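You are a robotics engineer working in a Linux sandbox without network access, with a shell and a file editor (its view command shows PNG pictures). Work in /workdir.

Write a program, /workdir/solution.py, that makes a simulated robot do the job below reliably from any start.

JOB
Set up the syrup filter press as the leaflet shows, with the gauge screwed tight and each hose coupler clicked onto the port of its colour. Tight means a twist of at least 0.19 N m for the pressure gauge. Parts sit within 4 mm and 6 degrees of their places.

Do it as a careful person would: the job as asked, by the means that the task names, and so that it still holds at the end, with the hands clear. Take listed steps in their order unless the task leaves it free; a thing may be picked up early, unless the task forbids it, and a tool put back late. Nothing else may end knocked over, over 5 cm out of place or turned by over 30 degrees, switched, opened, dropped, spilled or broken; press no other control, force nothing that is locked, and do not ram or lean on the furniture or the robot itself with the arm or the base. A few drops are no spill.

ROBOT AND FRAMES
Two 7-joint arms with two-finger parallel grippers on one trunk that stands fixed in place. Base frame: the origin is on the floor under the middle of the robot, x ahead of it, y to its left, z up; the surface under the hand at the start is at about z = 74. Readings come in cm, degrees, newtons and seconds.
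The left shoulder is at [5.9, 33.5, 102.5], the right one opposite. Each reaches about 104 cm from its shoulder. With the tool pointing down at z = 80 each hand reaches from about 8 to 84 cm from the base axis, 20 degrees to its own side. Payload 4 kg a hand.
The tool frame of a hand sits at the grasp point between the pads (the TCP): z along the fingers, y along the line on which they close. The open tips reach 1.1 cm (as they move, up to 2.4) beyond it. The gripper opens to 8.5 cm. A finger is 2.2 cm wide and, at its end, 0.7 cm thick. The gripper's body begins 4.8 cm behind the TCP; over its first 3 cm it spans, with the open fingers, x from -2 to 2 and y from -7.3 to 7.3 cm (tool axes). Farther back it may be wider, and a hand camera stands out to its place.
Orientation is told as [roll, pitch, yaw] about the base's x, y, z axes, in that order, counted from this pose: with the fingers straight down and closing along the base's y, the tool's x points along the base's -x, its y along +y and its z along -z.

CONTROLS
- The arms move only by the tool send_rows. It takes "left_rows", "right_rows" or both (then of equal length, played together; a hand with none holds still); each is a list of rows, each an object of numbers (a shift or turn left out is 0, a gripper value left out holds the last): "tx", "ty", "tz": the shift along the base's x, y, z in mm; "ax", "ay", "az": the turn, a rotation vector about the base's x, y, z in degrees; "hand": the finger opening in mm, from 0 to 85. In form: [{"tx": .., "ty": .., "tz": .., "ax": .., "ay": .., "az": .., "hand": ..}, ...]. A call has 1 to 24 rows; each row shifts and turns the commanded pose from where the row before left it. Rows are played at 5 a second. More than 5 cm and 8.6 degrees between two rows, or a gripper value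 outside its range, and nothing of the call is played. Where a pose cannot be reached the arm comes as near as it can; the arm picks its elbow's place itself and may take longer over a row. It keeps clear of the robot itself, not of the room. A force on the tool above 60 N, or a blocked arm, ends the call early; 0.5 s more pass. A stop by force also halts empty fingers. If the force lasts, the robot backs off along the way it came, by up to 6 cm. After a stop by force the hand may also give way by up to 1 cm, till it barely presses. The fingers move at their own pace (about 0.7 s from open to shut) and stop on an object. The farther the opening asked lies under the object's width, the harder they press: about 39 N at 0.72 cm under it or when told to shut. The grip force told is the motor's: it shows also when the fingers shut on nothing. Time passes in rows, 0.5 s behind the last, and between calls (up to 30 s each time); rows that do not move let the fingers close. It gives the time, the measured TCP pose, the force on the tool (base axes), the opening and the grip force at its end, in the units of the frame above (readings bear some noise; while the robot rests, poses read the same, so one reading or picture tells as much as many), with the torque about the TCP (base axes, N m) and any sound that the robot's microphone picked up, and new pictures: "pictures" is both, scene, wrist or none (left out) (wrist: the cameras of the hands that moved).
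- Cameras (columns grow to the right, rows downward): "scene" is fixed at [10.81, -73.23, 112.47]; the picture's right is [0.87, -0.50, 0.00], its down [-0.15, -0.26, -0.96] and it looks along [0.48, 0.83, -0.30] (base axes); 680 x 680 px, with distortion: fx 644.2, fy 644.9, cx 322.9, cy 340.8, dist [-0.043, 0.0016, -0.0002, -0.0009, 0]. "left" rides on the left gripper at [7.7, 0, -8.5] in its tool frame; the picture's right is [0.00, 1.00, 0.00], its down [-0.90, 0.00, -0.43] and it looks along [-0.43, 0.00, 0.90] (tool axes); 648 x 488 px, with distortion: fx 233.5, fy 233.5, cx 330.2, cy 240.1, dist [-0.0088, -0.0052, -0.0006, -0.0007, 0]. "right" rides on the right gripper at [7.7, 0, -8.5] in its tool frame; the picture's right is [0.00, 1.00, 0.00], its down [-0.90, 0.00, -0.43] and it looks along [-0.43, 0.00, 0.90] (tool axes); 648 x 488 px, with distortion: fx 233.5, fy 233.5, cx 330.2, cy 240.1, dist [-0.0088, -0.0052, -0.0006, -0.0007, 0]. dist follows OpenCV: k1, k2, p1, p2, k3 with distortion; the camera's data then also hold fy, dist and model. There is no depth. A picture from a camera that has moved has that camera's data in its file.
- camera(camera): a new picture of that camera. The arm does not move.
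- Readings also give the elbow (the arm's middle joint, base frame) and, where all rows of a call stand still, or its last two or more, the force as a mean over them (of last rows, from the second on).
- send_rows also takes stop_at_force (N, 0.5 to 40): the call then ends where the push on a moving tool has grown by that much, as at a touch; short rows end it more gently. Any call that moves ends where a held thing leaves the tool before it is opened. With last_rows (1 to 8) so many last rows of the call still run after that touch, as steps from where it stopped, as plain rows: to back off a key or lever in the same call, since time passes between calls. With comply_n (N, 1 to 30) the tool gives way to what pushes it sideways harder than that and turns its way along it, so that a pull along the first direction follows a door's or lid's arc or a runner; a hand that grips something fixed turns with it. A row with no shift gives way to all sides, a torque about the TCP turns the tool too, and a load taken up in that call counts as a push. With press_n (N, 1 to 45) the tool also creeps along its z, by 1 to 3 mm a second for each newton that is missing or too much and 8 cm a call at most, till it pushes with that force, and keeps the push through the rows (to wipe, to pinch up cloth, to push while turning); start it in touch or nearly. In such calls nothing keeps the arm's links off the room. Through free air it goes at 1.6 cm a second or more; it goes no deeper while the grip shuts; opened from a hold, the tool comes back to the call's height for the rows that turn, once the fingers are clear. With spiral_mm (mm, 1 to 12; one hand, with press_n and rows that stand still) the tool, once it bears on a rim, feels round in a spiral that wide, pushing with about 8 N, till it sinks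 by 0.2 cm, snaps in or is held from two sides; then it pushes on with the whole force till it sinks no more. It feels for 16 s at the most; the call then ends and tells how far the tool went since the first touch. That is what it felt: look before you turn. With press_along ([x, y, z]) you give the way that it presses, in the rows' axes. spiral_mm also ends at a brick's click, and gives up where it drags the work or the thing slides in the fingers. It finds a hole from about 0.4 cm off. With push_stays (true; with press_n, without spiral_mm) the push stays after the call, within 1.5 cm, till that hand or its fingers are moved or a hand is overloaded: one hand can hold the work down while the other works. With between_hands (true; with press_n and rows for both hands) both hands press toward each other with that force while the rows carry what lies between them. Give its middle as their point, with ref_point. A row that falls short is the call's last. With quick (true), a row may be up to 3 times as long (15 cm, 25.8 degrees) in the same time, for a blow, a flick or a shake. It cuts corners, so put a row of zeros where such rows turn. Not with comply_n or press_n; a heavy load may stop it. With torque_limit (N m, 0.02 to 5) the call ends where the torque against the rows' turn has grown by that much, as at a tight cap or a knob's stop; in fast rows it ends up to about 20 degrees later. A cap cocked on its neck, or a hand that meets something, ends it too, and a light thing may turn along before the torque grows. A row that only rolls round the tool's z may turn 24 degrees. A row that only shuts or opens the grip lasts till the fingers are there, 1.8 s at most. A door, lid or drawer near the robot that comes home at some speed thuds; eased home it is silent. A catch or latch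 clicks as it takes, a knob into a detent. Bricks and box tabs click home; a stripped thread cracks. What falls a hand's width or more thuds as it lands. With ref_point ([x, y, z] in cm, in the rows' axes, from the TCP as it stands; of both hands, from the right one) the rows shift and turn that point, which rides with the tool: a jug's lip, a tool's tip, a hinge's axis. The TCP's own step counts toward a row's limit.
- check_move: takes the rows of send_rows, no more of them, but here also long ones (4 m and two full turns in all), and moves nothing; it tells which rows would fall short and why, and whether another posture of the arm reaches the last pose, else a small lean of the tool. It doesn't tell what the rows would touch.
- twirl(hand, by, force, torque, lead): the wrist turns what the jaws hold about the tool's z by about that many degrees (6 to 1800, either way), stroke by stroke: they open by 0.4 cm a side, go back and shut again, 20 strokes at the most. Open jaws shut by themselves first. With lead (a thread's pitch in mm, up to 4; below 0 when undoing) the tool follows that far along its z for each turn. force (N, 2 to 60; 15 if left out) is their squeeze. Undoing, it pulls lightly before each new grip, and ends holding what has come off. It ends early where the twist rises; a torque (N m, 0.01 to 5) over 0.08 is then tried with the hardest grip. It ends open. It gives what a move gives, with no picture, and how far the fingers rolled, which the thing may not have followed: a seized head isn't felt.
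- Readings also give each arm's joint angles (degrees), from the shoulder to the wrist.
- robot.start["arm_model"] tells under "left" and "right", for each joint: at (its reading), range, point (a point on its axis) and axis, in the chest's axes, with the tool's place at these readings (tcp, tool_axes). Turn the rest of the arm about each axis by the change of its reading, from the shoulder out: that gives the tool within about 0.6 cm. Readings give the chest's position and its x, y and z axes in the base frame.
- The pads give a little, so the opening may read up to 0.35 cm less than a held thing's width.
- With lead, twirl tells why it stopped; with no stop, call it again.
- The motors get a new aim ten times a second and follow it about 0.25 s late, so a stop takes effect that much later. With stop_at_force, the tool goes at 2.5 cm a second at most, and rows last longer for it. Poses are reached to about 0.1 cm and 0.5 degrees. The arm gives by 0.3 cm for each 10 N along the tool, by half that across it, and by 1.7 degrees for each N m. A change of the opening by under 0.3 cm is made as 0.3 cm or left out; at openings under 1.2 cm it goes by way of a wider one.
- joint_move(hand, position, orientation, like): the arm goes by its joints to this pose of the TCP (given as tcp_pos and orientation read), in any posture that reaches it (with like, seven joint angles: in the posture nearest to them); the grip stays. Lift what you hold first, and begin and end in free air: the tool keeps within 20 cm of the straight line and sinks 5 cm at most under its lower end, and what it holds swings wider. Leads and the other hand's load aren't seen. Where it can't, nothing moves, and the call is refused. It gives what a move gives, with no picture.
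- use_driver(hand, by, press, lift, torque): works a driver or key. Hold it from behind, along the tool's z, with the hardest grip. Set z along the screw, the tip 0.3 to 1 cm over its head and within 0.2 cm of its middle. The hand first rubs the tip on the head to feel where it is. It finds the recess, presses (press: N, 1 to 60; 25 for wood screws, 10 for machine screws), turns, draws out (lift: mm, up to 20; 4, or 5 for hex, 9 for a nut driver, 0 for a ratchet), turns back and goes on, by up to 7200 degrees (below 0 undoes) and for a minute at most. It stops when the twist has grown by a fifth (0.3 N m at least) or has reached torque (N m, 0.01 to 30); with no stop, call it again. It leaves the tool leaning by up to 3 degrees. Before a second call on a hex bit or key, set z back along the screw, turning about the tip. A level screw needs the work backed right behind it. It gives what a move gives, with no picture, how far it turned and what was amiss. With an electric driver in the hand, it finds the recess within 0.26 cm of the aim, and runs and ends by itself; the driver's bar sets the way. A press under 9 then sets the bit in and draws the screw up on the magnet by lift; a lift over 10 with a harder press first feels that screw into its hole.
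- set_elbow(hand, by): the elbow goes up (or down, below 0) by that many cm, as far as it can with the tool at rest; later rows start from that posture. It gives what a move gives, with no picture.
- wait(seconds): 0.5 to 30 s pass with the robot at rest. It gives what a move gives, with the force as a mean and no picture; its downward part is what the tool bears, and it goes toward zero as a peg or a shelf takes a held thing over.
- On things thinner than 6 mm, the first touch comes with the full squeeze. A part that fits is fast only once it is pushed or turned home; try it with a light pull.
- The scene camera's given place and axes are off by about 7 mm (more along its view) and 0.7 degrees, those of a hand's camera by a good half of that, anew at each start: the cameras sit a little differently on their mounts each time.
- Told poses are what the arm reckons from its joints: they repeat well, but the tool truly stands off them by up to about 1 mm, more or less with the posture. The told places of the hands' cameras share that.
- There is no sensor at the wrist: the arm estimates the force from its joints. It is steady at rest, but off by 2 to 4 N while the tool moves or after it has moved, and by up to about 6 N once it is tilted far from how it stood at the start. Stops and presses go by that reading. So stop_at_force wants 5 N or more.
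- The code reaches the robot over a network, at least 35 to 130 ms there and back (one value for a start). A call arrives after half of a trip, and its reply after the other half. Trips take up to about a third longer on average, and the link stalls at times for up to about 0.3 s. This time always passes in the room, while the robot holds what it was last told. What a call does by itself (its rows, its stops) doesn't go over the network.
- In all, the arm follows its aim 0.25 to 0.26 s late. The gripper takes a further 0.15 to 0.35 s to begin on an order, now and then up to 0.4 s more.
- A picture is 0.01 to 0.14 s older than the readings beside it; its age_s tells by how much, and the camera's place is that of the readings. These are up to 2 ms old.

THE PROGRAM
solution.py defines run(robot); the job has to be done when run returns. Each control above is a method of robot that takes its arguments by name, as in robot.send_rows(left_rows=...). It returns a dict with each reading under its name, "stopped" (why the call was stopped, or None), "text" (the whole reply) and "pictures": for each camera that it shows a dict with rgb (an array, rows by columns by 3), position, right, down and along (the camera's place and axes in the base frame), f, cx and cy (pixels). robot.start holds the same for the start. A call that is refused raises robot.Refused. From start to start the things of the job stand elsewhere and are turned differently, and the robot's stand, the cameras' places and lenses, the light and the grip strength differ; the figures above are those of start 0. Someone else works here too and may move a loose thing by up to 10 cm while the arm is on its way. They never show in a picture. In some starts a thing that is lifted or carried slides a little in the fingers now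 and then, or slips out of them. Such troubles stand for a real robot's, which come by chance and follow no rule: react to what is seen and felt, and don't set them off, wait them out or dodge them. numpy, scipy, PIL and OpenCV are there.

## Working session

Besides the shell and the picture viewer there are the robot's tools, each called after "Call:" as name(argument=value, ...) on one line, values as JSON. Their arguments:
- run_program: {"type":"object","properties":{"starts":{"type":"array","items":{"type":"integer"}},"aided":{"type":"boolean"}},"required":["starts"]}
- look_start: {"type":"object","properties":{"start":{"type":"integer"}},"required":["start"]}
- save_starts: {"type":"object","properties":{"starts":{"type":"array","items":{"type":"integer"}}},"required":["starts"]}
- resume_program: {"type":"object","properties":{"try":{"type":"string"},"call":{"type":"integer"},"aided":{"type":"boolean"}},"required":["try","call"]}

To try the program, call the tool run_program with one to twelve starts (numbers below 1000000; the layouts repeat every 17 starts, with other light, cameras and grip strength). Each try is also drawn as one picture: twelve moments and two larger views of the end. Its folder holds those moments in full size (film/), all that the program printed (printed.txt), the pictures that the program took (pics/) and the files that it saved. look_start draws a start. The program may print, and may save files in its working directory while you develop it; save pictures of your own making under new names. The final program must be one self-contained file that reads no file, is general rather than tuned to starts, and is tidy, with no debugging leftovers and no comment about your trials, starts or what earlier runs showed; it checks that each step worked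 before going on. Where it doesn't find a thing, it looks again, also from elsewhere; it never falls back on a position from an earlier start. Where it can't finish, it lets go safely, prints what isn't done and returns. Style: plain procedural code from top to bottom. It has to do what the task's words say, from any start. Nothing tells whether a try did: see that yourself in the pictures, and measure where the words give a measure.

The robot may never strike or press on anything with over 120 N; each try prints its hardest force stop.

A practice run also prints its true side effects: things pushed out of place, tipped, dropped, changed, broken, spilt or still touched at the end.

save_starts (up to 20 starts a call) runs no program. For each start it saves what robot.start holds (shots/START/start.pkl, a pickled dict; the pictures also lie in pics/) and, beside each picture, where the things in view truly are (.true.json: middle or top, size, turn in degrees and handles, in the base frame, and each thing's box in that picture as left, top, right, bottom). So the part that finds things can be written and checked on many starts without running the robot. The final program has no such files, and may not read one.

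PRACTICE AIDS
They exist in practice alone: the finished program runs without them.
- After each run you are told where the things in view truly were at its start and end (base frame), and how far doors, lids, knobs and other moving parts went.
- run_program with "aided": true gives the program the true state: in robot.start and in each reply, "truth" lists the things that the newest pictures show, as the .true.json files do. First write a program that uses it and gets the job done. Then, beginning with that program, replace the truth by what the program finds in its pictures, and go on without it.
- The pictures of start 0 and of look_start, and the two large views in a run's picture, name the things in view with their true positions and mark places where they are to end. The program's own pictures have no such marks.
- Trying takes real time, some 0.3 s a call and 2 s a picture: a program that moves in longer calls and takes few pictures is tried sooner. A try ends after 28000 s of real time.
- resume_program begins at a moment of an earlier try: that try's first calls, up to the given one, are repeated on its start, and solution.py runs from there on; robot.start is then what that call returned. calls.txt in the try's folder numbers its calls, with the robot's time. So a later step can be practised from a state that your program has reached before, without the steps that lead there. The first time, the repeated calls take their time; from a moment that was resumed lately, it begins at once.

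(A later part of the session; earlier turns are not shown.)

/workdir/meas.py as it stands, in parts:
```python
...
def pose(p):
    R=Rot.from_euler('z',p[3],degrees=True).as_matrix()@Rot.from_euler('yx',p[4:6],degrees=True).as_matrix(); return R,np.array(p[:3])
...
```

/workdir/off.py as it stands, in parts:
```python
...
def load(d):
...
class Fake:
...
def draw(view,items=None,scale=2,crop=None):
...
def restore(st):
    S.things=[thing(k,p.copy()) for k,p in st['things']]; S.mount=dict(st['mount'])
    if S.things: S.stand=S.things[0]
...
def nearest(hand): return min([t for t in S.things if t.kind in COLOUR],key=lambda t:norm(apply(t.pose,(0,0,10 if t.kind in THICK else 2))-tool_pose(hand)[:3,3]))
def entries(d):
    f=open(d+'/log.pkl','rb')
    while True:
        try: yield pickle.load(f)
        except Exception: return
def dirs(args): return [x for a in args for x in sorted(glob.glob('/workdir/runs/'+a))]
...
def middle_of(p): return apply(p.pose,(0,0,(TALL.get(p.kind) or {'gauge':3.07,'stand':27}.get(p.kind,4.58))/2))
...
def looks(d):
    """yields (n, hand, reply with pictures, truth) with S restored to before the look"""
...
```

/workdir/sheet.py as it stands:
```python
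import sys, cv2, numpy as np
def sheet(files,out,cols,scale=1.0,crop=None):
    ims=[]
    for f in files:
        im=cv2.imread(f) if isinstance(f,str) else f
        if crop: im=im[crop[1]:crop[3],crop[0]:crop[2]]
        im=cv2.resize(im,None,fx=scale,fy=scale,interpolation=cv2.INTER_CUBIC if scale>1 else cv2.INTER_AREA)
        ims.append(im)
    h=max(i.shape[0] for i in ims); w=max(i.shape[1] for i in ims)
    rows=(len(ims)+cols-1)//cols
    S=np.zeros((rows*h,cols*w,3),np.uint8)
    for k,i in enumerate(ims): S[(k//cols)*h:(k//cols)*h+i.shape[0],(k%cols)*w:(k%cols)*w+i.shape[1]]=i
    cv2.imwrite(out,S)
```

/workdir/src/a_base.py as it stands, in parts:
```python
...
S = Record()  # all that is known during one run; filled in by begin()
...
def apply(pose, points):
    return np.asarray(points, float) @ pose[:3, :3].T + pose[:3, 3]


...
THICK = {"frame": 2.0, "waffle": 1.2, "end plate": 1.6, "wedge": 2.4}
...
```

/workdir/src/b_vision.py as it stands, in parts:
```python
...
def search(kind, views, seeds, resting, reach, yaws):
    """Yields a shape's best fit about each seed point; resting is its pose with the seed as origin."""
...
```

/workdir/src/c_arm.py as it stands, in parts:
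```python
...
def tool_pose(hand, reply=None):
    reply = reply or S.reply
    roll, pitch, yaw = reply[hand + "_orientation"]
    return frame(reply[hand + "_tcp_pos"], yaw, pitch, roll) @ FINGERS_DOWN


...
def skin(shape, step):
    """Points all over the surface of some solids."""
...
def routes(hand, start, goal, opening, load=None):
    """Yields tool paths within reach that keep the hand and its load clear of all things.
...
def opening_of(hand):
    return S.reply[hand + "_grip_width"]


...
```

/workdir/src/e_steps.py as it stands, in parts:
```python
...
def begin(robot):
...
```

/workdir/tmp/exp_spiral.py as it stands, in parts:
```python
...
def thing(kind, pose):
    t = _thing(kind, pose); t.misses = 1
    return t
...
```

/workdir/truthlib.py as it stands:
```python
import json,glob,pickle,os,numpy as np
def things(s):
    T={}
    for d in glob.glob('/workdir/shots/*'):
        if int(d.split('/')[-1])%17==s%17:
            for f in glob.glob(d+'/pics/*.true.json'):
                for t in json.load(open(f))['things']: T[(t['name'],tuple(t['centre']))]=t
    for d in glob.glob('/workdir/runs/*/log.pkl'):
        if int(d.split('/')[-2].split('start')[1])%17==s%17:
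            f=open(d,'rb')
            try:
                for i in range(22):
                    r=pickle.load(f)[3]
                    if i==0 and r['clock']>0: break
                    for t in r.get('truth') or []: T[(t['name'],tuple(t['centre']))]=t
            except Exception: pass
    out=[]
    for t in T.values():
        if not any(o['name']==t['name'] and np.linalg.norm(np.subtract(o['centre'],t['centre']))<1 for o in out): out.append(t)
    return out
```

View /workdir/runs/019_start46/film.png

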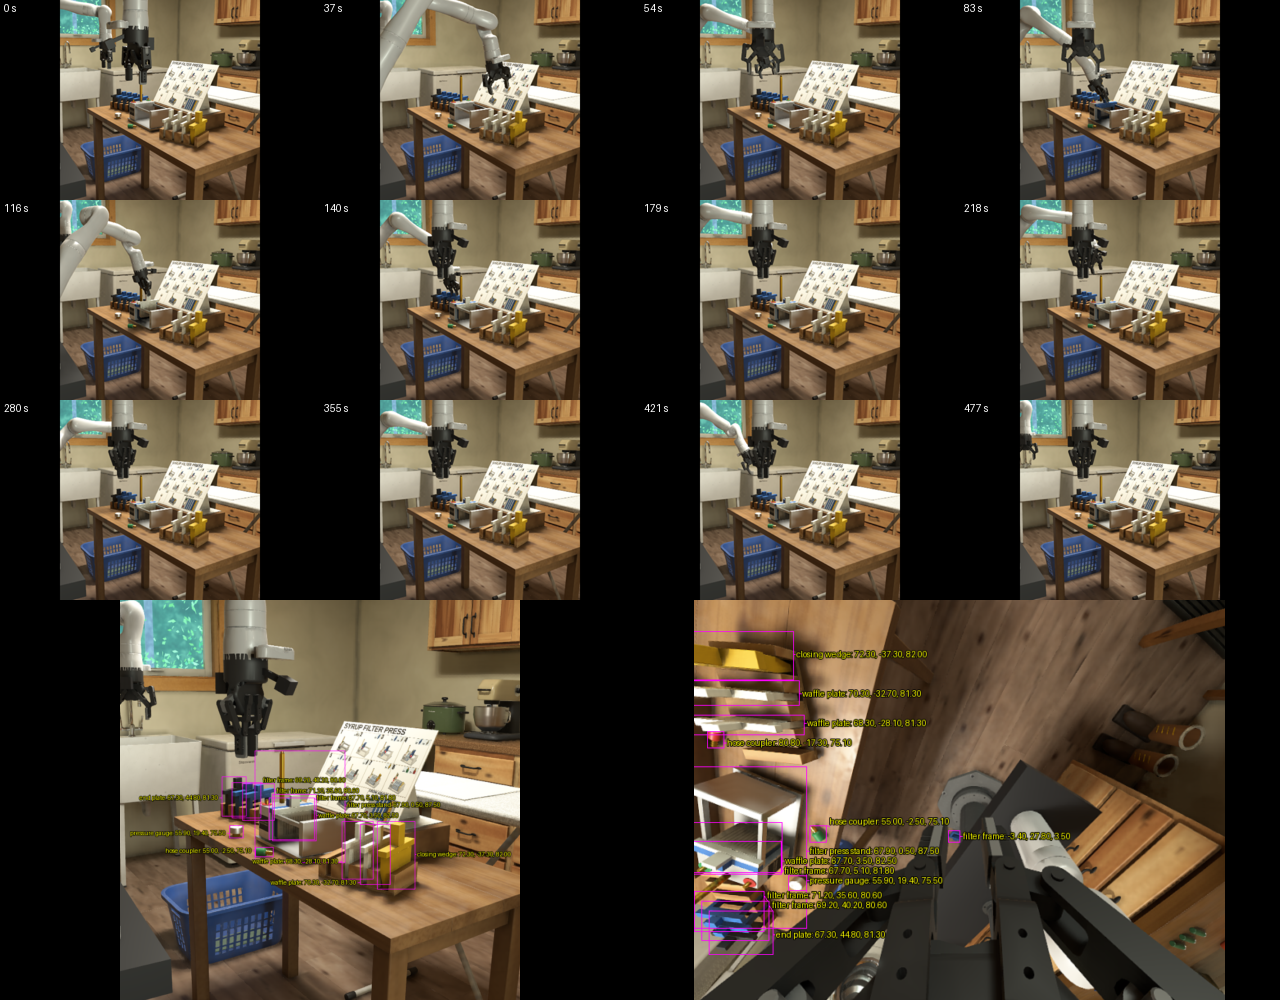

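```bash
cd /workdir && cat slides.py; ./py slides.py '016*' '017*' '018*' '019*' 2>&1 | tail -60; ./seg 018_start32 72 82 220
```

```text
"""for every pick: how the part really moved in the fingers, and when it slipped out"""
import sys
from off import *
def entries(d):
    f=open(d+'/log.pkl','rb')
    while True:
        try: yield pickle.load(f)
        except Exception: return
for d in [x for a in sys.argv[1:] for x in sorted(glob.glob('/workdir/runs/'+a))]:
    out=[]; truth=[]; held=None
    for n,name,k,r,st in entries(d):
        if 'left_tcp_pos' in r: rr=r
        if r.get('pictures') and r.get('truth'): truth=r['truth']
        h='left' if 'left_rows' in k else 'right' if 'right_rows' in k else None
        if name=='send_rows' and k[h+'_rows'][0].get('hand')==0 and r[h+'_grip_width']>0.6 and 'press_n' not in k:
            T=tool_pose(h,r); c=[t for t in truth if t['name'] in ('filter frame','waffle plate','end plate','closing wedge','pressure gauge','hose coupler')]
            t=min(c,key=lambda t:norm((apply(T,(0,0,1.5))-t['centre'])*[1,1,.3]))
            if T[2,3]<99: held=[h,t['name'],apply(inv(T),t['centre']),r['clock']]; out.append(' '+t['name'].split()[0][0].replace('p','G').replace('h','C').replace('c','W'))
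        elif name=='send_rows' and held and 'left the tool' in str(r['stopped']):
            out.append('[OUT #%d %.1fs]'%(n,r['clock']-held[3])); held=None
        elif name=='send_rows' and held and h==held[0] and 'hand' in k[h+'_rows'][0]: held=None
        elif name=='camera' and held:
            T=tool_pose(held[0],rr); c=[apply(inv(T),t['centre']) for t in truth if t['name']==held[1]]
            if c:
                c=min(c,key=lambda c:norm(c-held[2]))
                if norm((c-held[2])[[0,2]])>0.27: out.append('(#%d x%.1f z%.1f)'%(n,*(c-held[2])[[0,2]]))
                held[2]=c
    print(d.split('/')[-1],''.join(out))
016_start10  f w f w f w f e W C C C G
016_start11  f w f w f w f e W C C C[OUT #235 1.5s] C C G[OUT #285 1.8s] G[OUT #321 39.4s]
016_start13  f(#25 x0.0 z0.4) w(#43 x-0.1 z0.5) f[OUT #57 1.9s]
016_start14  f w f w(#80 x-0.1 z0.5) f(#100 x0.0 z0.7) w f f e W C C C G(#299 x-0.3 z0.4)
016_start15  f w f w f w(#124 x0.1 z0.8) f[OUT #139 1.3s]
016_start16  f w f w f w f e W C C C C
016_start22  f w(#44 x-0.1 z0.3) f(#62 x-0.0 z0.7) w f w[OUT #114 1.5s]
016_start29  f w f f w f f w f(#159 x-0.3 z0.7) f(#200 x-0.2 z0.3)(#219 x-0.2 z0.3) f f f f
016_start4  f w f f w w f w w f e e W C C G G
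016_start6  f w f w f w f e W C C C C C G
016_start7  f(#28 x-0.3 z0.1) w f f w f f w f(#155 x-0.2 z0.5) f e W C C[OUT #253 3.9s] C[OUT #267 6.0s] C[OUT #280 2.0s] C C
016_start8  f w f w f w f e W C C C C G
017_start17  f w f w f w G C e W
017_start18  f w G C f w
017_start19  f w G C f W
017_start20  f w f w f w f G C e W
017_start21  f w f f w w f w
017_start23  f w f w f w f G e W
017_start24  G C e W
017_start25  f w(#45 x0.1 z0.9) f w G C[OUT #149 4.1s] f w
017_start26  f w f w C f w
017_start27  f w f w[OUT #78 1.8s]
017_start28  f w f w(#79 x-0.2 z0.6) f w f C e[OUT #190 1.6s] W
017_start30  f w(#44 x-0.1 z0.4) G C e w
018_start31  f(#27 x0.1 z0.4) w f w f(#102 x-0.1 z0.6) w f e(#157 x-0.0 z0.4) W C(#219 x-0.4 z-0.2) C[OUT #236 1.6s] C C C G
018_start32  f w f w[OUT #80 6.3s]
018_start33  f w f w f w f e W C C C C C G G G G G G G G G G G
018_start34  f w f(#64 x-0.1 z0.8) w f w f e W C C C G
018_start35  f w f w f w f e W C C G
018_start36  f w f w f(#100 x0.1 z0.6) w f(#137 x-0.0 z0.6) e W C C G
018_start37  f[OUT #23 1.8s] f w[OUT #64 1.6s] w(#89 x0.0 z0.4) f w(#126 x0.0 z0.6) f(#145 x0.5 z0.4) w f e W C C G(#313 x-0.0 z0.4)
018_start38  f w f f w w f w f e e W C C C G
018_start39  f w f w(#82 x0.0 z1.0) f(#103 x-0.0 z0.3) w f e(#156 x0.1 z0.4) W C C C G
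018_start40  f w f[OUT #60 1.4s] f w[OUT #103 4.1s] w f w f(#183 x0.0 z0.5) e(#200 x0.1 z0.4) W C C C G
018_start41  f w f f w f f w f f e[OUT #188 1.5s] e W C C C G
018_start42  f w f(#63 x0.0 z0.6) w f w f e W(#171 x-0.1 z0.3) W C C G
019_start33  f w f w f w f e W C C C C G
019_start43  f w f w f w f e W C C C C G
019_start44  f w f w f w f e W(#172 x0.0 z0.5) C C C C C G
019_start45  f w f w f(#97 x-0.1 z0.7) w f(#134 x0.0 z0.8) e W C C C G
019_start46  f w f[OUT #61 4.6s]
019_start47  f w f w f w f e W C C G
019_start49  f w f w f[OUT #98 1.3s] f w f[OUT #155 1.6s] f(#179 x-0.1 z0.4) e W C C C C G
019_start50  f(#26 x-0.2 z0.5) w f w f[OUT #91 7.2s]
 #72 166.7 l [32.03, 39.93, 110.08] [0.0, -0.1, -59.8] F [1.6, 0.6, 0.3] w 4.0
 #74 171.7 r [48.11, -29.83, 91.73] [-0.1, 0.0, -71.3] F [-1.1, 0.0, 1.0] w 4.29
 #75 camera right
track waffle [ 48.45 -30.59 81.3 0. 0. -71.37] edge 0.77 col 0.9 err [0.05 0.01 0. ] true yaw -72.0 tilt 0
 #76 174.7 r {'saf': 10} [48.21, -29.85, 86.81] [-0.1, 0.0, -71.3] F [0.0, 0.5, 0.2] w 4.29
 #77 176.5 r [48.2, -29.85, 86.83] [0.0, 0.0, -71.3] F [-0.5, 0.5, 0.4] w 2.99
 #78 178.5 r [48.24, -29.89, 92.84] [-0.1, 0.0, -71.3] F [0.3, -0.1, -1.2] w 2.99
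 #80 182.8 r [38.32, -16.08, 108.01] [0.2, 0.0, -82.8] F [0.2, -0.1, 0.2] w 0.0 heard: thud stopped in row 16: the held thing left the tool
 #82 185.7 r [38.5, -17.65, 103.96] [-0.3, -0.1, -90.0] F [-1.0, -1.0, 1.2] w 8.53
```

```bash
cd /workdir && for d in runs/01[5-9]*; do python - "$d" <<'E'
import sys,re
d=sys.argv[1]; L=open(d+'/printed.txt').read().split('\n'); plan='';n=0
for l in L:
    if l.startswith('PLAN'): plan=l; n+=1
    if 'left the tool' in l: 
        m=re.search(r'#(\d+) ([\d.]+) send_ (\w).*?(\[[^\]]*\]).*row (\d+)',l); print(d[5:],n,plan,m and m.groups(), 'thud' in l)
E
done
```

```text
016_start11 12 PLAN green coupler r2.3/50:1.1 ('235', '491.8', 'r', '[26.37, -22.17, 82.14]', '6') False
016_start11 14 PLAN gauge r4.2/10:0.8 ('285', '593.2', 'r', '[25.8, 10.95, 82.95]', '7') False
016_start11 15 PLAN gauge r4.2/10:0.7 ('321', '666.5', 'r', '[41.11, 15.65, 103.11]', '8') False
016_start13 3 PLAN frame l3.0/0:0.5 ('57', '135.0', 'l', '[50.19, 33.16, 92.86]', '7') False
016_start15 7 PLAN frame l3.0/0:0.5 ('139', '302.4', 'l', '[50.18, 35.91, 90.67]', '4') False
016_start22 6 PLAN waffle r3.0/0:0.6 ('114', '248.9', 'r', '[44.27, -44.43, 91.95]', '6') False
016_start7 15 PLAN red coupler r2.3/90:1.4 ('253', '505.7', 'r', '[78.72, -29.44, 95.73]', '7') True
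016_start7 16 PLAN red coupler r2.3/-70:1.2 ('267', '527.4', 'r', '[71.71, -3.34, 96.05]', '16') False
016_start7 17 PLAN red coupler r2.3/-80:1.3 ('280', '548.1', 'r', '[63.48, -13.36, 82.79]', '7') False
017_start25 6 PLAN red coupler r2.3/50:1.1 ('149', '298.0', 'r', '[32.09, -13.58, 96.24]', '8') True
017_start27 4 PLAN waffle r3.0/0:0.7 ('78', '182.3', 'r', '[46.63, -24.76, 92.87]', '7') False
017_start28 10 PLAN end plate l3.0/0:0.5 ('190', '390.8', 'l', '[46.13, 43.9, 92.43]', '6') False
018_start31 12 PLAN red coupler l2.3/-70:1.2 ('236', '526.5', 'l', '[63.22, 37.09, 82.42]', '6') False
018_start32 4 PLAN waffle r3.0/0:0.7 ('80', '182.8', 'r', '[38.32, -16.08, 108.01]', '16') True
018_start37 1 PLAN frame l3.0/-10:0.4 ('23', '68.3', 'l', '[56.54, 24.93, 92.82]', '6') False
018_start37 3 PLAN waffle r3.0/0:0.8 ('64', '153.5', 'r', '[54.28, -26.47, 92.91]', '7') False
018_start39 11 PLAN green coupler r1.1/85g:4.8 ('232', '529.1', 'r', '[50.47, -24.17, 79.41]', '3') False
018_start40 3 PLAN frame l3.0/0:0.5 ('60', '142.5', 'l', '[45.49, 31.38, 91.77]', '5') False
018_start40 5 PLAN waffle r3.0/0:0.7 ('103', '229.1', 'r', '[52.43, -26.69, 101.83]', '8') False
018_start41 11 PLAN end plate l3.0/30:1.0 ('188', '407.4', 'l', '[66.17, 45.59, 92.0]', '5') False
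019_start46 3 PLAN frame l2.0/20g:2.1 ('61', '146.1', 'l', '[68.0, 30.73, 108.84]', '9') True
019_start49 5 PLAN frame l3.0/0:0.5 ('98', '222.1', 'l', '[49.74, 31.0, 91.48]', '5') False
019_start49 8 PLAN frame l3.0/0:0.5 ('155', '343.2', 'l', '[50.28, 36.0, 91.94]', '6') False
019_start50 5 PLAN frame l3.0/10:0.6 ('91', '215.0', 'l', '[42.62, 62.38, 113.99]', '20') True
```

```bash
cd /workdir && cat mkdrops.py; cat t_locate.py; grep -l DROPPED runs/*/printed.txt; ls tmp
```

```text
"""collects the views after each practice drop"""
from off import *
from off import _NAMES
import re
out=[]
for d in dirs(sys.argv[1:]):
    txt=open(d+'/printed.txt').read().split('\n'); n=0; cases=[]
    for l in txt:
        m=re.match(r'\s+#(\d+)',l)
        if m: n=int(m[1])
        if l.startswith('LOST'):
            m=re.match(r'LOST (.*?) (\[\[.*?\]\]) (\[\[.*\]\])',l); cases.append(dict(run=d.split('/')[-1],kind=m[1],pose=np.array(eval(m[2])),source=np.array(eval(m[3])),a=n,views=[],truth=[]))
        if l.startswith('VIEWED'): cases[-1]['b']=n
    for n,name,k,r,st in entries(d):
        if n==0: start={**r,'pictures':{}}
        if 'left_tcp_pos' in r: last=r
        for c in cases:
            if c['a']<n<=c['b'] and name=='camera':
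                c['views'].append((k['camera'],{**last,'pictures':r['pictures']})); c['state']=st; c['start']=start; c['truth']+=r['truth']
    for c in cases:
        begin(Fake(c['start'])); restore(c['state'])
        ts=[t for t in c['truth'] if t['name']==_NAMES[c['kind']]]
        known=[middle_of(t) for t in S.things if _NAMES.get(t.kind)==_NAMES[c['kind']]]
        ts=[t for t in ts if all(norm(k-t['centre'])>1.5 for k in known)]
        c['true']=ts[0] if ts else None; del c['truth']
        print(len(out),c['run'],c['kind'],'from',middle_of(thing(c['kind'],c['pose'])).round(),c['true'] and (c['true']['centre'],c['true']['yaw'],c['true']['tilt']))
        out.append(c)
pickle.dump(out,open('tmp/drops.pkl','wb'))
import off
from off import *
C=pickle.load(open('tmp/drops.pkl','rb')); ims=[]; found={}
N=int(sys.argv[1]); pick=[int(a) for a in sys.argv[2:]]
for i,c in enumerate(C):
    if (pick and i not in pick) or (not pick and c['true'] and c['true']['centre'][2]<70): continue
    V=case_views(c); t0=time.process_time()
    if norm(V[0].told[:3,3]-V[1].told[:3,3])<10: del V[1]
    V=V[:N]; p=thing(c['kind'],c['pose']); p.source=c['source']
    f=locate(p,V); T=c['true']; found[i]=f.pose
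    seeds=likely_places(p.kind,V,6)
    print(i,c['kind'],*(['err',norm(middle_of(f)-T['centre']).round(2),'tilt',lean(f.pose).round(),T['tilt'],'seed',norm(seeds-T['centre'],axis=1).argmin(),norm(seeds-T['centre'],axis=1).min().round(1)] if T and len(seeds) else [middle_of(f),lean(f.pose).round()]),'score',pose_scores(f.kind,f.pose[None],V,0.5).round(),'edge',edge_share(f,V).round(2),'t',round(time.process_time()-t0),flush=True)
    if pick:
        for g in sorted(S.fits,key=lambda f:-f.likeness*f.score**2)[:6]: print('      ',middle_of(g).round(1),lean(g.pose).round(),round(g.likeness),g.score.round(2))
    im=draw(V[1],[f],scale=1 if f.kind in THICK else 3,crop=(middle_of(f),100)).copy(); cv2.putText(im,f"{i}",(4,16),0,0.55,(255,0,255),2); ims.append(im)
sheet(ims,'tmp/s.png',7)
if not pick: pickle.dump(found,open('tmp/found.pkl','wb'))
runs/017_start17/printed.txt
runs/017_start18/printed.txt
runs/017_start19/printed.txt
runs/017_start20/printed.txt
runs/017_start23/printed.txt
runs/017_start24/printed.txt
runs/017_start25/printed.txt
runs/017_start26/printed.txt
runs/017_start28/printed.txt
runs/017_start30/printed.txt
_all.py
a.png
a.py
a.txt
b.png
b.txt
drops.pkl
exp.py
exp_drop.py
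exp_gauge.py
exp_spiral.py
found.pkl
inject.py
leaf24.npy
leaf61.npy
main.py
mounts.pkl
o3.txt
o4.txt
s.png
src_015
src_016
src_018
state.py
survey.py
t1.py
t_pad.py
t_track.py
x.json
```

```bash
cd /workdir && ls runs/019_start50/film runs/018_start32/film; ./py - <<'E'
from off import *
ims=[]
for d in ('018_start32','019_start50'):
    fs=sorted(glob.glob(f'runs/{d}/film/*'))
    print(fs)
    ims+= [cv2.imread(f) for f in fs[-3:-2]]
for d,k in (('018_start32',83),('019_start50',94),('019_start46',64)):
    for n,h,mk,tr in looks(dirs([d])[0]):
        if n==k:
            ims.append(draw(mk(),[],1)); print(d,[(t['name'],t['centre'],t['tilt']) for t in tr if t['tilt']>5]); break
sheet(ims,'tmp/s.png',3)
E
```

```text
runs/018_start32/film:
00_0s.png
01_38s.png
02_66s.png
03_91s.png
04_122s.png
05_155s.png
06_212s.png
07_278s.png
08_346s.png
09_447s.png
10_553s.png
11_622s.png

runs/019_start50/film:
00_0s.png
01_42s.png
02_68s.png
03_88s.png
04_121s.png
05_156s.png
06_203s.png
07_262s.png
08_325s.png
09_384s.png
10_499s.png
11_567s.png
['runs/018_start32/film/00_0s.png', 'runs/018_start32/film/01_38s.png', 'runs/018_start32/film/02_66s.png', 'runs/018_start32/film/03_91s.png', 'runs/018_start32/film/04_122s.png', 'runs/018_start32/film/05_155s.png', 'runs/018_start32/film/06_212s.png', 'runs/018_start32/film/07_278s.png', 'runs/018_start32/film/08_346s.png', 'runs/018_start32/film/09_447s.png', 'runs/018_start32/film/10_553s.png', 'runs/018_start32/film/11_622s.png']
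['runs/019_start50/film/00_0s.png', 'runs/019_start50/film/01_42s.png', 'runs/019_start50/film/02_68s.png', 'runs/019_start50/film/03_88s.png', 'runs/019_start50/film/04_121s.png', 'runs/019_start50/film/05_156s.png', 'runs/019_start50/film/06_203s.png', 'runs/019_start50/film/07_262s.png', 'runs/019_start50/film/08_325s.png', 'runs/019_start50/film/09_384s.png', 'runs/019_start50/film/10_499s.png', 'runs/019_start50/film/11_567s.png']
018_start32 [('waffle plate', [13.0, -19.1, 80.3], 148), ('hose coupler', [46.6, -52.7, 75.1], 90), ('hose coupler', [30.7, 2.2, 75.1], 90)]
019_start50 [('filter frame', [-18.9, 72.6, 1.0], 90), ('hose coupler', [39.7, 28.6, 75.1], 90), ('hose coupler', [57.7, 26.8, 75.1], 90)]
019_start46 [('filter frame', [-3.4, 27.3, 3.6], 118), ('hose coupler', [80.8, -17.3, 75.1], 90), ('hose coupler', [55.0, -2.5, 75.1], 90)]
```

View /workdir/tmp/s.png

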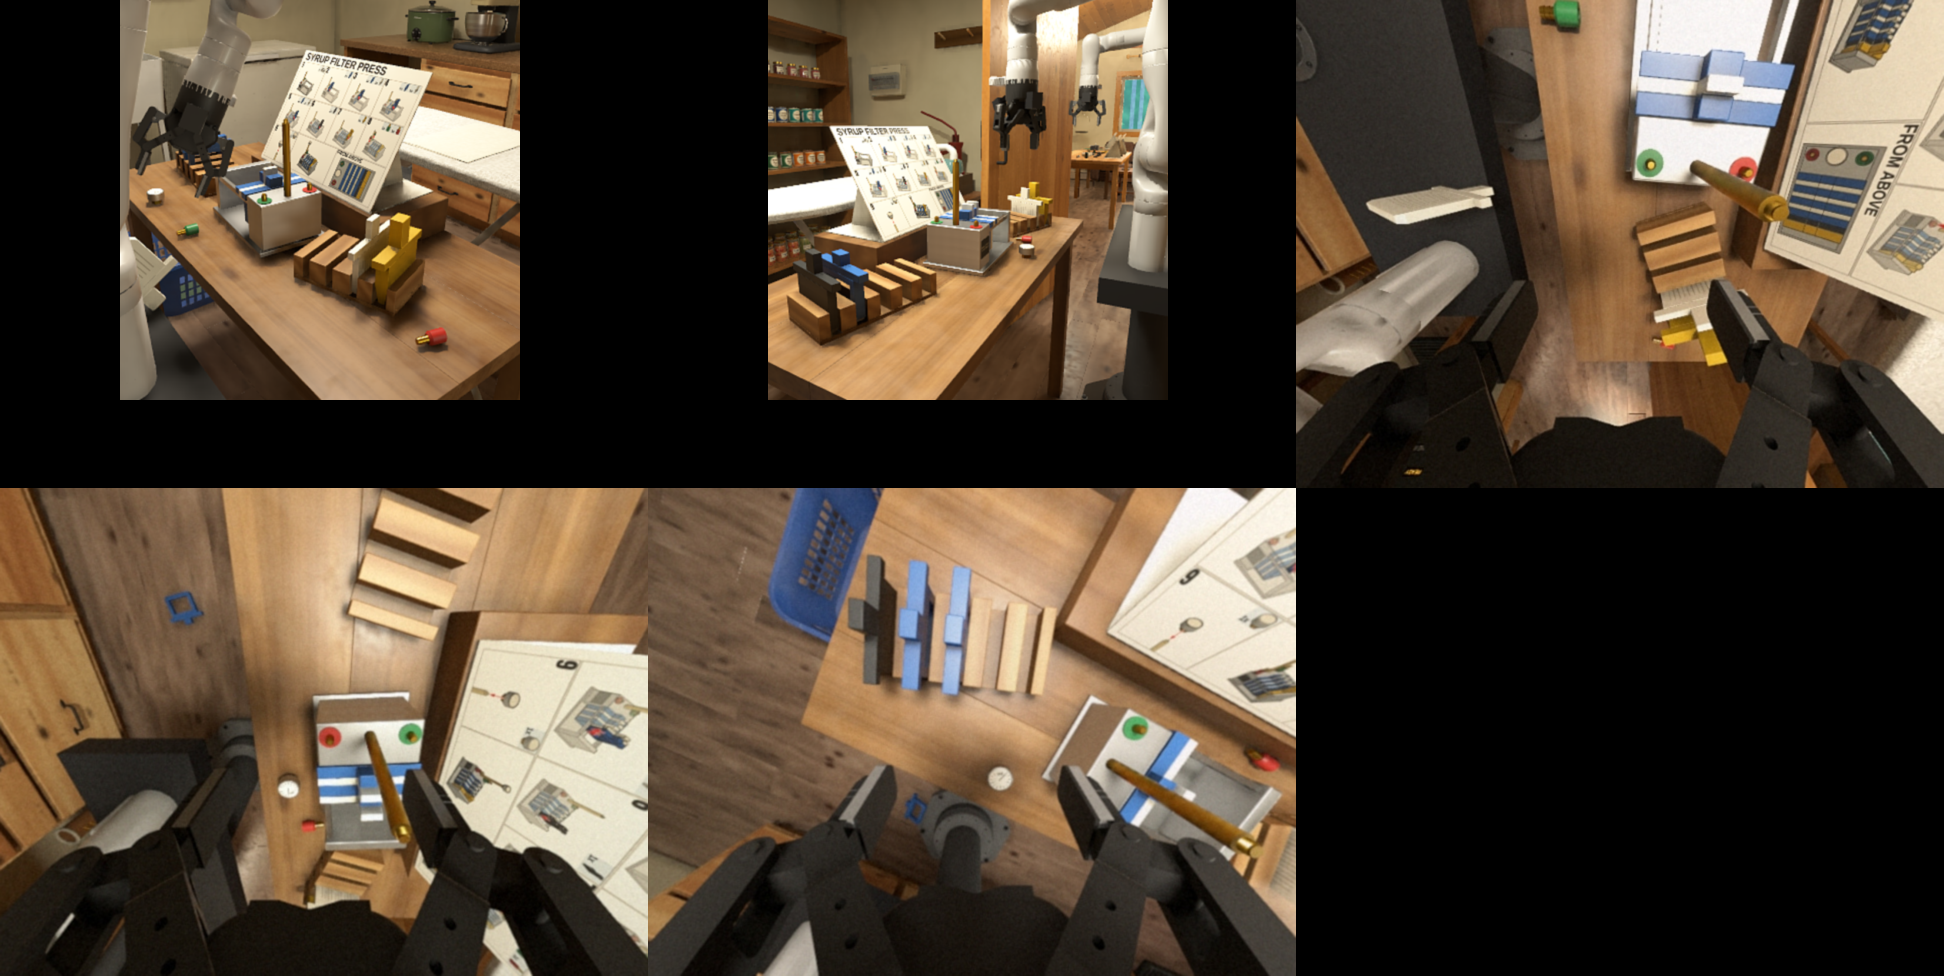

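```bash
cd /workdir && ./py - <<'E'
from off import *
C=pickle.load(open('tmp/drops.pkl','rb'))
for i,c in enumerate(C):
    m=middle_of(thing(c['kind'],c['pose'])); T=c['true']
    print(i,c['run'],c['kind'],'from',m.round(),'bottom',round(c['pose'][2,3]-74),T and (T['centre'],T['tilt'],'dist',norm((m-T['centre'])[:2]).round()))
E
```

```text
0 017_start17 gauge from [ 48.  14. 105.] bottom 29 None
1 017_start17 red coupler from [43.  5. 93.] bottom 18 None
2 017_start17 end plate from [46. 44. 95.] bottom 15 None
3 017_start17 wedge from [ 57. -16.  93.] bottom 12 None
4 017_start18 gauge from [39. 35. 83.] bottom 8 ([34.6, 31.1, 75.6], 180, 'dist', np.float64(6.0))
5 017_start18 red coupler from [ 41. -17.  88.] bottom 14 ([45.8, -17.5, 75.1], 90, 'dist', np.float64(4.0))
6 017_start18 frame from [60. 43. 97.] bottom 18 ([59.2, 39.2, 83.8], 29, 'dist', np.float64(4.0))
7 017_start18 waffle from [50. -5. 96.] bottom 16 ([33.4, -4.7, 74.6], 90, 'dist', np.float64(17.0))
8 017_start19 gauge from [ 51.  12. 105.] bottom 29 ([12.8, 13.0, 6.1], 180, 'dist', np.float64(38.0))
9 017_start19 red coupler from [ 42. -24.  94.] bottom 19 None
10 017_start19 frame from [49. 40. 99.] bottom 19 ([49.0, 39.8, 80.6], 0, 'dist', np.float64(0.0))
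11 017_start19 wedge from [ 43. -34.  97.] bottom 16 ([45.0, -35.2, 82.0], 0, 'dist', np.float64(2.0))
12 017_start20 gauge from [ 36. -14.  98.] bottom 23 ([38.3, -12.4, 76.1], 91, 'dist', np.float64(3.0))
13 017_start20 green coupler from [ 37. -27.  98.] bottom 24 ([35.9, -43.6, 75.1], 90, 'dist', np.float64(17.0))
14 017_start20 end plate from [ 66.  43. 108.] bottom 28 ([52.5, 44.2, 74.8], 90, 'dist', np.float64(14.0))
15 017_start20 wedge from [ 48. -11.  95.] bottom 14 ([50.6, -12.8, 80.5], 74, 'dist', np.float64(3.0))
16 017_start23 gauge from [ 38. -14. 105.] bottom 29 ([25.5, -14.2, 1.6], 180, 'dist', np.float64(12.0))
17 017_start23 end plate from [ 41.  25. 109.] bottom 29 ([20.1, 31.6, 0.8], 90, 'dist', np.float64(22.0))
18 017_start23 wedge from [ 52. -23.  92.] bottom 11 ([52.0, -23.9, 86.2], 0, 'dist', np.float64(1.0))
19 017_start24 gauge from [58. 12. 89.] bottom 14 ([59.9, 14.1, 76.3], 152, 'dist', np.float64(3.0))
20 017_start24 red coupler from [58. 11. 88.] bottom 12 ([49.4, 109.6, 1.1], 91, 'dist', np.float64(99.0))
21 017_start24 end plate from [66. 45. 91.] bottom 11 ([65.4, 45.4, 81.3], 0, 'dist', np.float64(1.0))
22 017_start24 wedge from [ 64. -32. 103.] bottom 22 ([63.0, -32.2, 86.2], 12, 'dist', np.float64(1.0))
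23 017_start25 gauge from [35. 25. 91.] bottom 16 ([32.0, 17.4, 75.6], 180, 'dist', np.float64(8.0))
24 017_start25 red coupler from [ 33. -14.  95.] bottom 20 ([38.0, -8.2, 75.1], 90, 'dist', np.float64(8.0))
25 017_start25 frame from [45. 24. 96.] bottom 16 ([45.0, 28.8, 80.4], 28, 'dist', np.float64(5.0))
26 017_start25 waffle from [ 48. -25.  91.] bottom 11 ([50.6, -24.4, 81.3], 0, 'dist', np.float64(3.0))
27 017_start26 red coupler from [ 29. -20. 102.] bottom 28 ([26.3, -8.5, 75.1], 91, 'dist', np.float64(12.0))
28 017_start26 frame from [48. 51. 90.] bottom 10 ([48.1, 50.5, 80.6], 0, 'dist', np.float64(0.0))
29 017_start26 waffle from [ 46. -22.  91.] bottom 10 ([49.2, -21.2, 81.3], 0, 'dist', np.float64(3.0))
30 017_start28 green coupler from [ 26. -22.  89.] bottom 15 ([23.8, -30.4, 75.1], 90, 'dist', np.float64(8.0))
31 017_start28 end plate from [46. 44. 87.] bottom 6 ([46.1, 44.5, 81.3], 0, 'dist', np.float64(0.0))
32 017_start28 wedge from [ 40. -21.  92.] bottom 11 ([41.3, -13.1, 79.4], 123, 'dist', np.float64(8.0))
33 017_start30 gauge from [38.  7. 91.] bottom 16 ([37.6, 9.2, 75.5], 0, 'dist', np.float64(2.0))
34 017_start30 red coupler from [ 50. -40.  92.] bottom 18 ([53.9, -41.1, 75.1], 90, 'dist', np.float64(4.0))
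35 017_start30 end plate from [57. 46. 96.] bottom 16 ([57.6, 45.6, 81.3], 0, 'dist', np.float64(0.0))
36 017_start30 waffle from [ 41. -10.  99.] bottom 19 ([41.4, -17.7, 82.9], 51, 'dist', np.float64(8.0))
```

```bash
cd /workdir && cp -r src tmp/src_019 && cat edit.py t_plan.py && cat > t_route.py <<'E'
"""replays the loaded travels of runs with the present route planner"""
from off import *
tot=[]
for d in dirs(sys.argv[1:]):
    E=[(n,name,k,{a:b for a,b in r.items() if a!='pictures'},st) for n,name,k,r,st in entries(d)]
    begin(Fake(E[0][3])); out=[]; ground=None
    for i,(n,name,k,r,st) in enumerate(E):
        if ground is None and len(st['things'])>12:
            restore(st); ground=cv2.convexHull(np.vstack([apply(t.pose, skin(t.solids, 30)) for t in S.things])[:,:2].astype(np.float32)); S.ground=ground
        h='left' if 'left_rows' in k else 'right'
        if name=='check_move' and i>2 and E[i-2][1]=='send_rows' and E[i-2][2].get(h+'_rows',[{}])[0].get('hand')==0 and E[i-1][3][h+'_grip_width']>0.6 and E[i-1][3][h+'_grip_force']>8:
            j=i+1
            while E[j][1]=='check_move': j+=1
            while E[j+1][1]=='send_rows': j+=1
            if E[j][3]['stopped']: continue
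            restore(st); S.reply=E[i-1][3]; load=nearest(h); t0=time.process_time()
            tools=next(routes(h,tool_pose(h),tool_pose(h,E[j][3]),opening_of(h),load),None); t=time.process_time()-t0
            if tools is None: out.append(load.kind[0]+':NONE'); continue
            dx=tools[:,0,3]-S.stand.pose[0,3]
            out.append(f"{load.kind[0]}:z{tools[:,2,3].max():.0f},x{dx.min():.0f}..{dx.max():.0f},n{len(tools)},{t:.1f}s"); tot.append((load.kind in THICK,tools[:,2,3].max(),len(tools),t))
    print(d.split('/')[-1],*out,flush=True)
tot=np.array(tot); print(tot[tot[:,0]>0].mean(0),tot[tot[:,0]==0].mean(0),tot.max(0))
E
./py t_route.py '018*'
```

```text
def sub(f,a,b):
    f='/workdir/src/'+f+'.py' if '.' not in f else f
    s=open(f).read(); assert s.count(a)==1,(f,a,s.count(a)); open(f,'w').write(s.replace(a,b))
def redef(f,text):
    """replaces top-level functions of the same names"""
    import re
    f='/workdir/src/'+f+'.py'; s=open(f).read()
    for block in re.split(r'\n\n\n(?=\S)',text.strip('\n')):
        name=re.search(r'^def (\w+)',block,re.M).group(1)
        m=re.search(r'^(@.*\n)?def '+name+r'\(.*\n(?:(?:[ \t].*)?\n)*?(?=\n\n\S|\Z)',s,re.M)
        assert m,name
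        s=s[:m.start()]+block+'\n'+s[m.end():]
    open(f,'w').write(s)
def before(f,name,text):
    import re
    f='/workdir/src/'+f+'.py'; s=open(f).read()
    m=re.search(r'^(@.*\n)?def '+name+r'\(',s,re.M); assert m,name
    open(f,'w').write(s[:m.start()]+text.strip('\n')+'\n\n\n'+s[m.start():])
def drop(f,name):
    import re
    f='/workdir/src/'+f+'.py'; s=open(f).read()
    m=re.search(r'^(@.*\n)?def '+name+r'\(.*\n(?:(?:[ \t].*)?\n)*',s,re.M); assert m,name
    open(f,'w').write(s[:m.start()]+s[m.end():])
from off import *
for s in map(int,sys.argv[1:]):
    truth_world(s); out=[]; t0=time.time()
    for k in STACK:
        part=min([t for t in others(*S.stack) if t.kind==k],key=lambda t:norm(t.pose[:3,3]-S.stand.pose[:3,3]))
        p=next(plans(part,goals_for(part)),None); d=describe(p) if p else 'NONE'
        if p and p.goal.cost:
            part.pose=p.goal.way[-1]; p=next(plans(part,goals_for(part)[:1]),None); d+='>'+(describe(p) if p else 'NONE')
        part.pose=goals_for(part)[0].way[-1]
        S.stack.append(part)
        if not p or p.cost>1 or '>' in d: out.append(f'{len(S.stack)}={d}')
    out.append('|')
    for part in [t for t in S.things if t.kind in COUPLERS]:
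        for part.kind in COUPLERS:
            p=next(plans(part,goals_for(part),DIRECT),None); t1=time.time()
            if not p: G=layovers(part); p=next(plans(part,G),None) or next(plans(part,G,grips=list(pinches(part))),None); out.append(f'[{len(G)} {time.time()-t1:.0f}s]')
            out.append(describe(p) if p else 'NONE')
    out.append('|')
    for part in [t for t in S.things if t.kind=='gauge']:
        p=next(plans(part,goals_for(part)),None); out.append(describe(p) if p else 'NONE')
    print(s,*out,round(time.time()-t0),flush=True)
018_start31 f:z108,x-13..0,n48,0.2s w:z100,x-2..0,n20,0.0s f:z105,x-13..0,n27,0.1s w:z102,x-2..-0,n21,0.0s f:z108,x-11..-0,n28,0.1s w:z102,x-3..-0,n19,0.0s f:z108,x-14..-0,n32,0.2s e:z105,x-16..-0,n34,0.1s w:z102,x-3..-0,n19,0.0s r:z96,x8..12,n40,0.5s r:z94,x-10..12,n31,0.1s g:z96,x-13..12,n37,0.3s g:z102,x6..12,n28,0.4s g:z106,x-14..0,n17,0.0s
018_start32 f:z101,x-0..1,n21,0.0s w:z108,x-13..-0,n26,0.1s f:z102,x-0..2,n21,0.0s
018_start33 f:z108,x-13..3,n28,0.1s w:z100,x-0..-0,n19,0.0s f:z105,x-13..5,n39,0.1s w:z102,x-2..0,n21,0.0s f:z114,x-13..6,n38,0.2s w:z102,x-4..0,n18,0.0s f:z116,x-7..7,n41,1.0s e:z102,x-13..9,n38,0.2s w:z102,x-6..0,n18,0.0s r:z83,x-14..-2,n8,0.0s r:z91,x-14..-7,n21,0.0s g:z86,x-14..7,n15,0.0s g:z109,x-14..5,n41,0.7s g:z106,x-13..-1,n23,0.0s g:z106,x-14..-1,n23,0.1s g:z106,x-13..-1,n23,0.0s g:z106,x-13..-1,n23,0.0s g:z106,x-14..-1,n23,0.1s g:z106,x-13..-1,n23,0.0s g:z106,x-13..-1,n23,0.1s g:z106,x-13..-1,n23,0.0s g:z106,x-13..-1,n23,0.0s g:z106,x-13..-1,n24,0.0s g:z106,x-13..-1,n24,0.0s
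018_start34 f:z108,x-13..0,n27,0.1s w:z100,x-0..2,n17,0.0s f:z108,x-13..0,n28,0.2s w:z102,x0..2,n19,0.0s f:z105,x-13..0,n31,0.1s w:z102,x0..3,n16,0.0s f:z108,x-12..1,n35,0.2s e:z102,x-12..1,n34,0.2s w:z102,x1..4,n16,0.0s r:z94,x-15..-8,n29,0.1s g:z102,x-9..4,n42,0.3s g:z106,x-15..-1,n20,0.0s
018_start35 f:z109,x-12..3,n34,0.8s w:z100,x-0..6,n18,0.0s f:z116,x-7..5,n36,0.5s w:z102,x0..7,n20,0.0s f:z108,x-12..7,n35,0.3s w:z102,x1..7,n17,0.0s f:z116,x-0..9,n40,0.9s e:z105,x2..12,n33,0.1s w:z102,x2..7,n17,0.0s r:z94,x-8..-7,n28,0.1s g:z108,x-18..4,n45,2.0s g:z106,x-9..-2,n20,0.0s
018_start36 f:z102,x-13..0,n22,0.1s w:z100,x-1..0,n18,0.0s f:z105,x-13..-0,n28,0.1s w:z102,x-3..-0,n20,0.0s f:z105,x-13..0,n32,0.2s w:z102,x-6..0,n17,0.0s f:z105,x-13..0,n35,0.1s e:z102,x-13..0,n35,0.2s w:z102,x-8..0,n17,0.0s r:z91,x-11..-7,n32,0.0s g:z108,x-18..5,n45,0.4s g:z106,x-13..-0,n16,0.0s
018_start37 f:z118,x0..8,n31,0.5s w:z100,x-0..6,n21,0.0s f:z116,x0..15,n33,0.4s w:z102,x-0..4,n22,0.0s f:z116,x-7..13,n36,0.7s w:z102,x-0..1,n19,0.0s f:z117,x-1..16,n41,1.2s e:z114,x-1..18,n41,0.9s w:z102,x-1..-1,n19,0.0s r:z93,x-11..-5,n23,0.1s g:z108,x-11..6,n51,0.5s g:z106,x-13..1,n27,0.1s
018_start38 f:z102,x1..7,n20,0.0s w:z106,x-8..5,n24,0.1s f:z102,x-1..7,n21,0.0s w:z108,x-7..4,n28,0.1s f:z102,x-1..8,n29,0.0s w:z107,x-9..4,n32,0.1s f:z102,x-3..9,n29,0.0s e:z101,x-3..9,n42,0.1s w:z109,x-10..3,n35,0.1s r:z96,x-11..9,n42,0.4s g:z91,x-10..-1,n18,0.0s g:z106,x-10..3,n30,0.1s
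018_start39 f:z108,x-13..2,n27,0.1s w:z100,x0..5,n21,0.0s f:z108,x-13..4,n29,0.1s w:z102,x-0..2,n22,0.0s f:z114,x-13..7,n38,0.2s w:z102,x-0..-0,n19,0.0s f:z114,x-13..8,n42,0.2s e:z114,x-13..11,n44,0.8s w:z102,x-2..-0,n19,0.0s r:z91,x-16..-4,n20,0.0s g:z83,x-10..5,n16,0.0s g:z96,x-11..6,n38,0.1s g:z106,x-13..1,n21,0.1s
018_start40 f:z114,x-10..-0,n28,0.3s w:z101,x-0..5,n21,0.0s f:z109,x-9..-0,n26,0.7s w:z102,x0..6,n23,0.0s f:z117,x-3..3,n37,0.4s w:z102,x0..8,n22,0.0s f:z110,x-9..4,n38,0.5s e:z117,x-9..8,n46,0.5s w:z102,x0..10,n20,0.0s r:z96,x8..17,n38,0.6s r:z94,x-6..18,n39,0.2s g:z108,x-7..5,n46,0.5s g:z106,x-9..-1,n27,0.1s
018_start41 f:z101,x-14..-1,n21,0.1s w:z102,x-5..0,n20,0.0s f:z102,x-14..-1,n24,0.1s w:z104,x-5..0,n22,0.0s f:z102,x-14..-1,n28,0.1s w:z104,x-5..0,n19,0.0s f:z102,x-14..-1,n31,0.2s e:z102,x-13..0,n34,0.1s w:z104,x-6..0,n19,0.0s r:z90,x-14..-7,n18,0.0s g:z83,x-14..-12,n11,0.0s g:z114,x-15..6,n51,0.9s g:z106,x-15..-0,n17,0.0s
018_start42 f:z101,x0..3,n18,0.0s w:z103,x-13..2,n27,0.1s f:z102,x-0..3,n19,0.0s w:z102,x-13..3,n31,0.2s f:z102,x-0..3,n20,0.0s w:z108,x-13..5,n36,0.2s f:z102,x-0..3,n17,0.0s e:z102,x0..3,n19,0.0s w:z114,x-14..7,n43,0.8s r:z102,x-12..6,n33,0.2s g:z95,x-14..-6,n22,0.3s g:z106,x-12..-0,n26,0.0s
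[  1.   105.34  27.12   0.17] [  0.   100.39  27.68   0.19] [  1.   117.88  51.     1.99]
```

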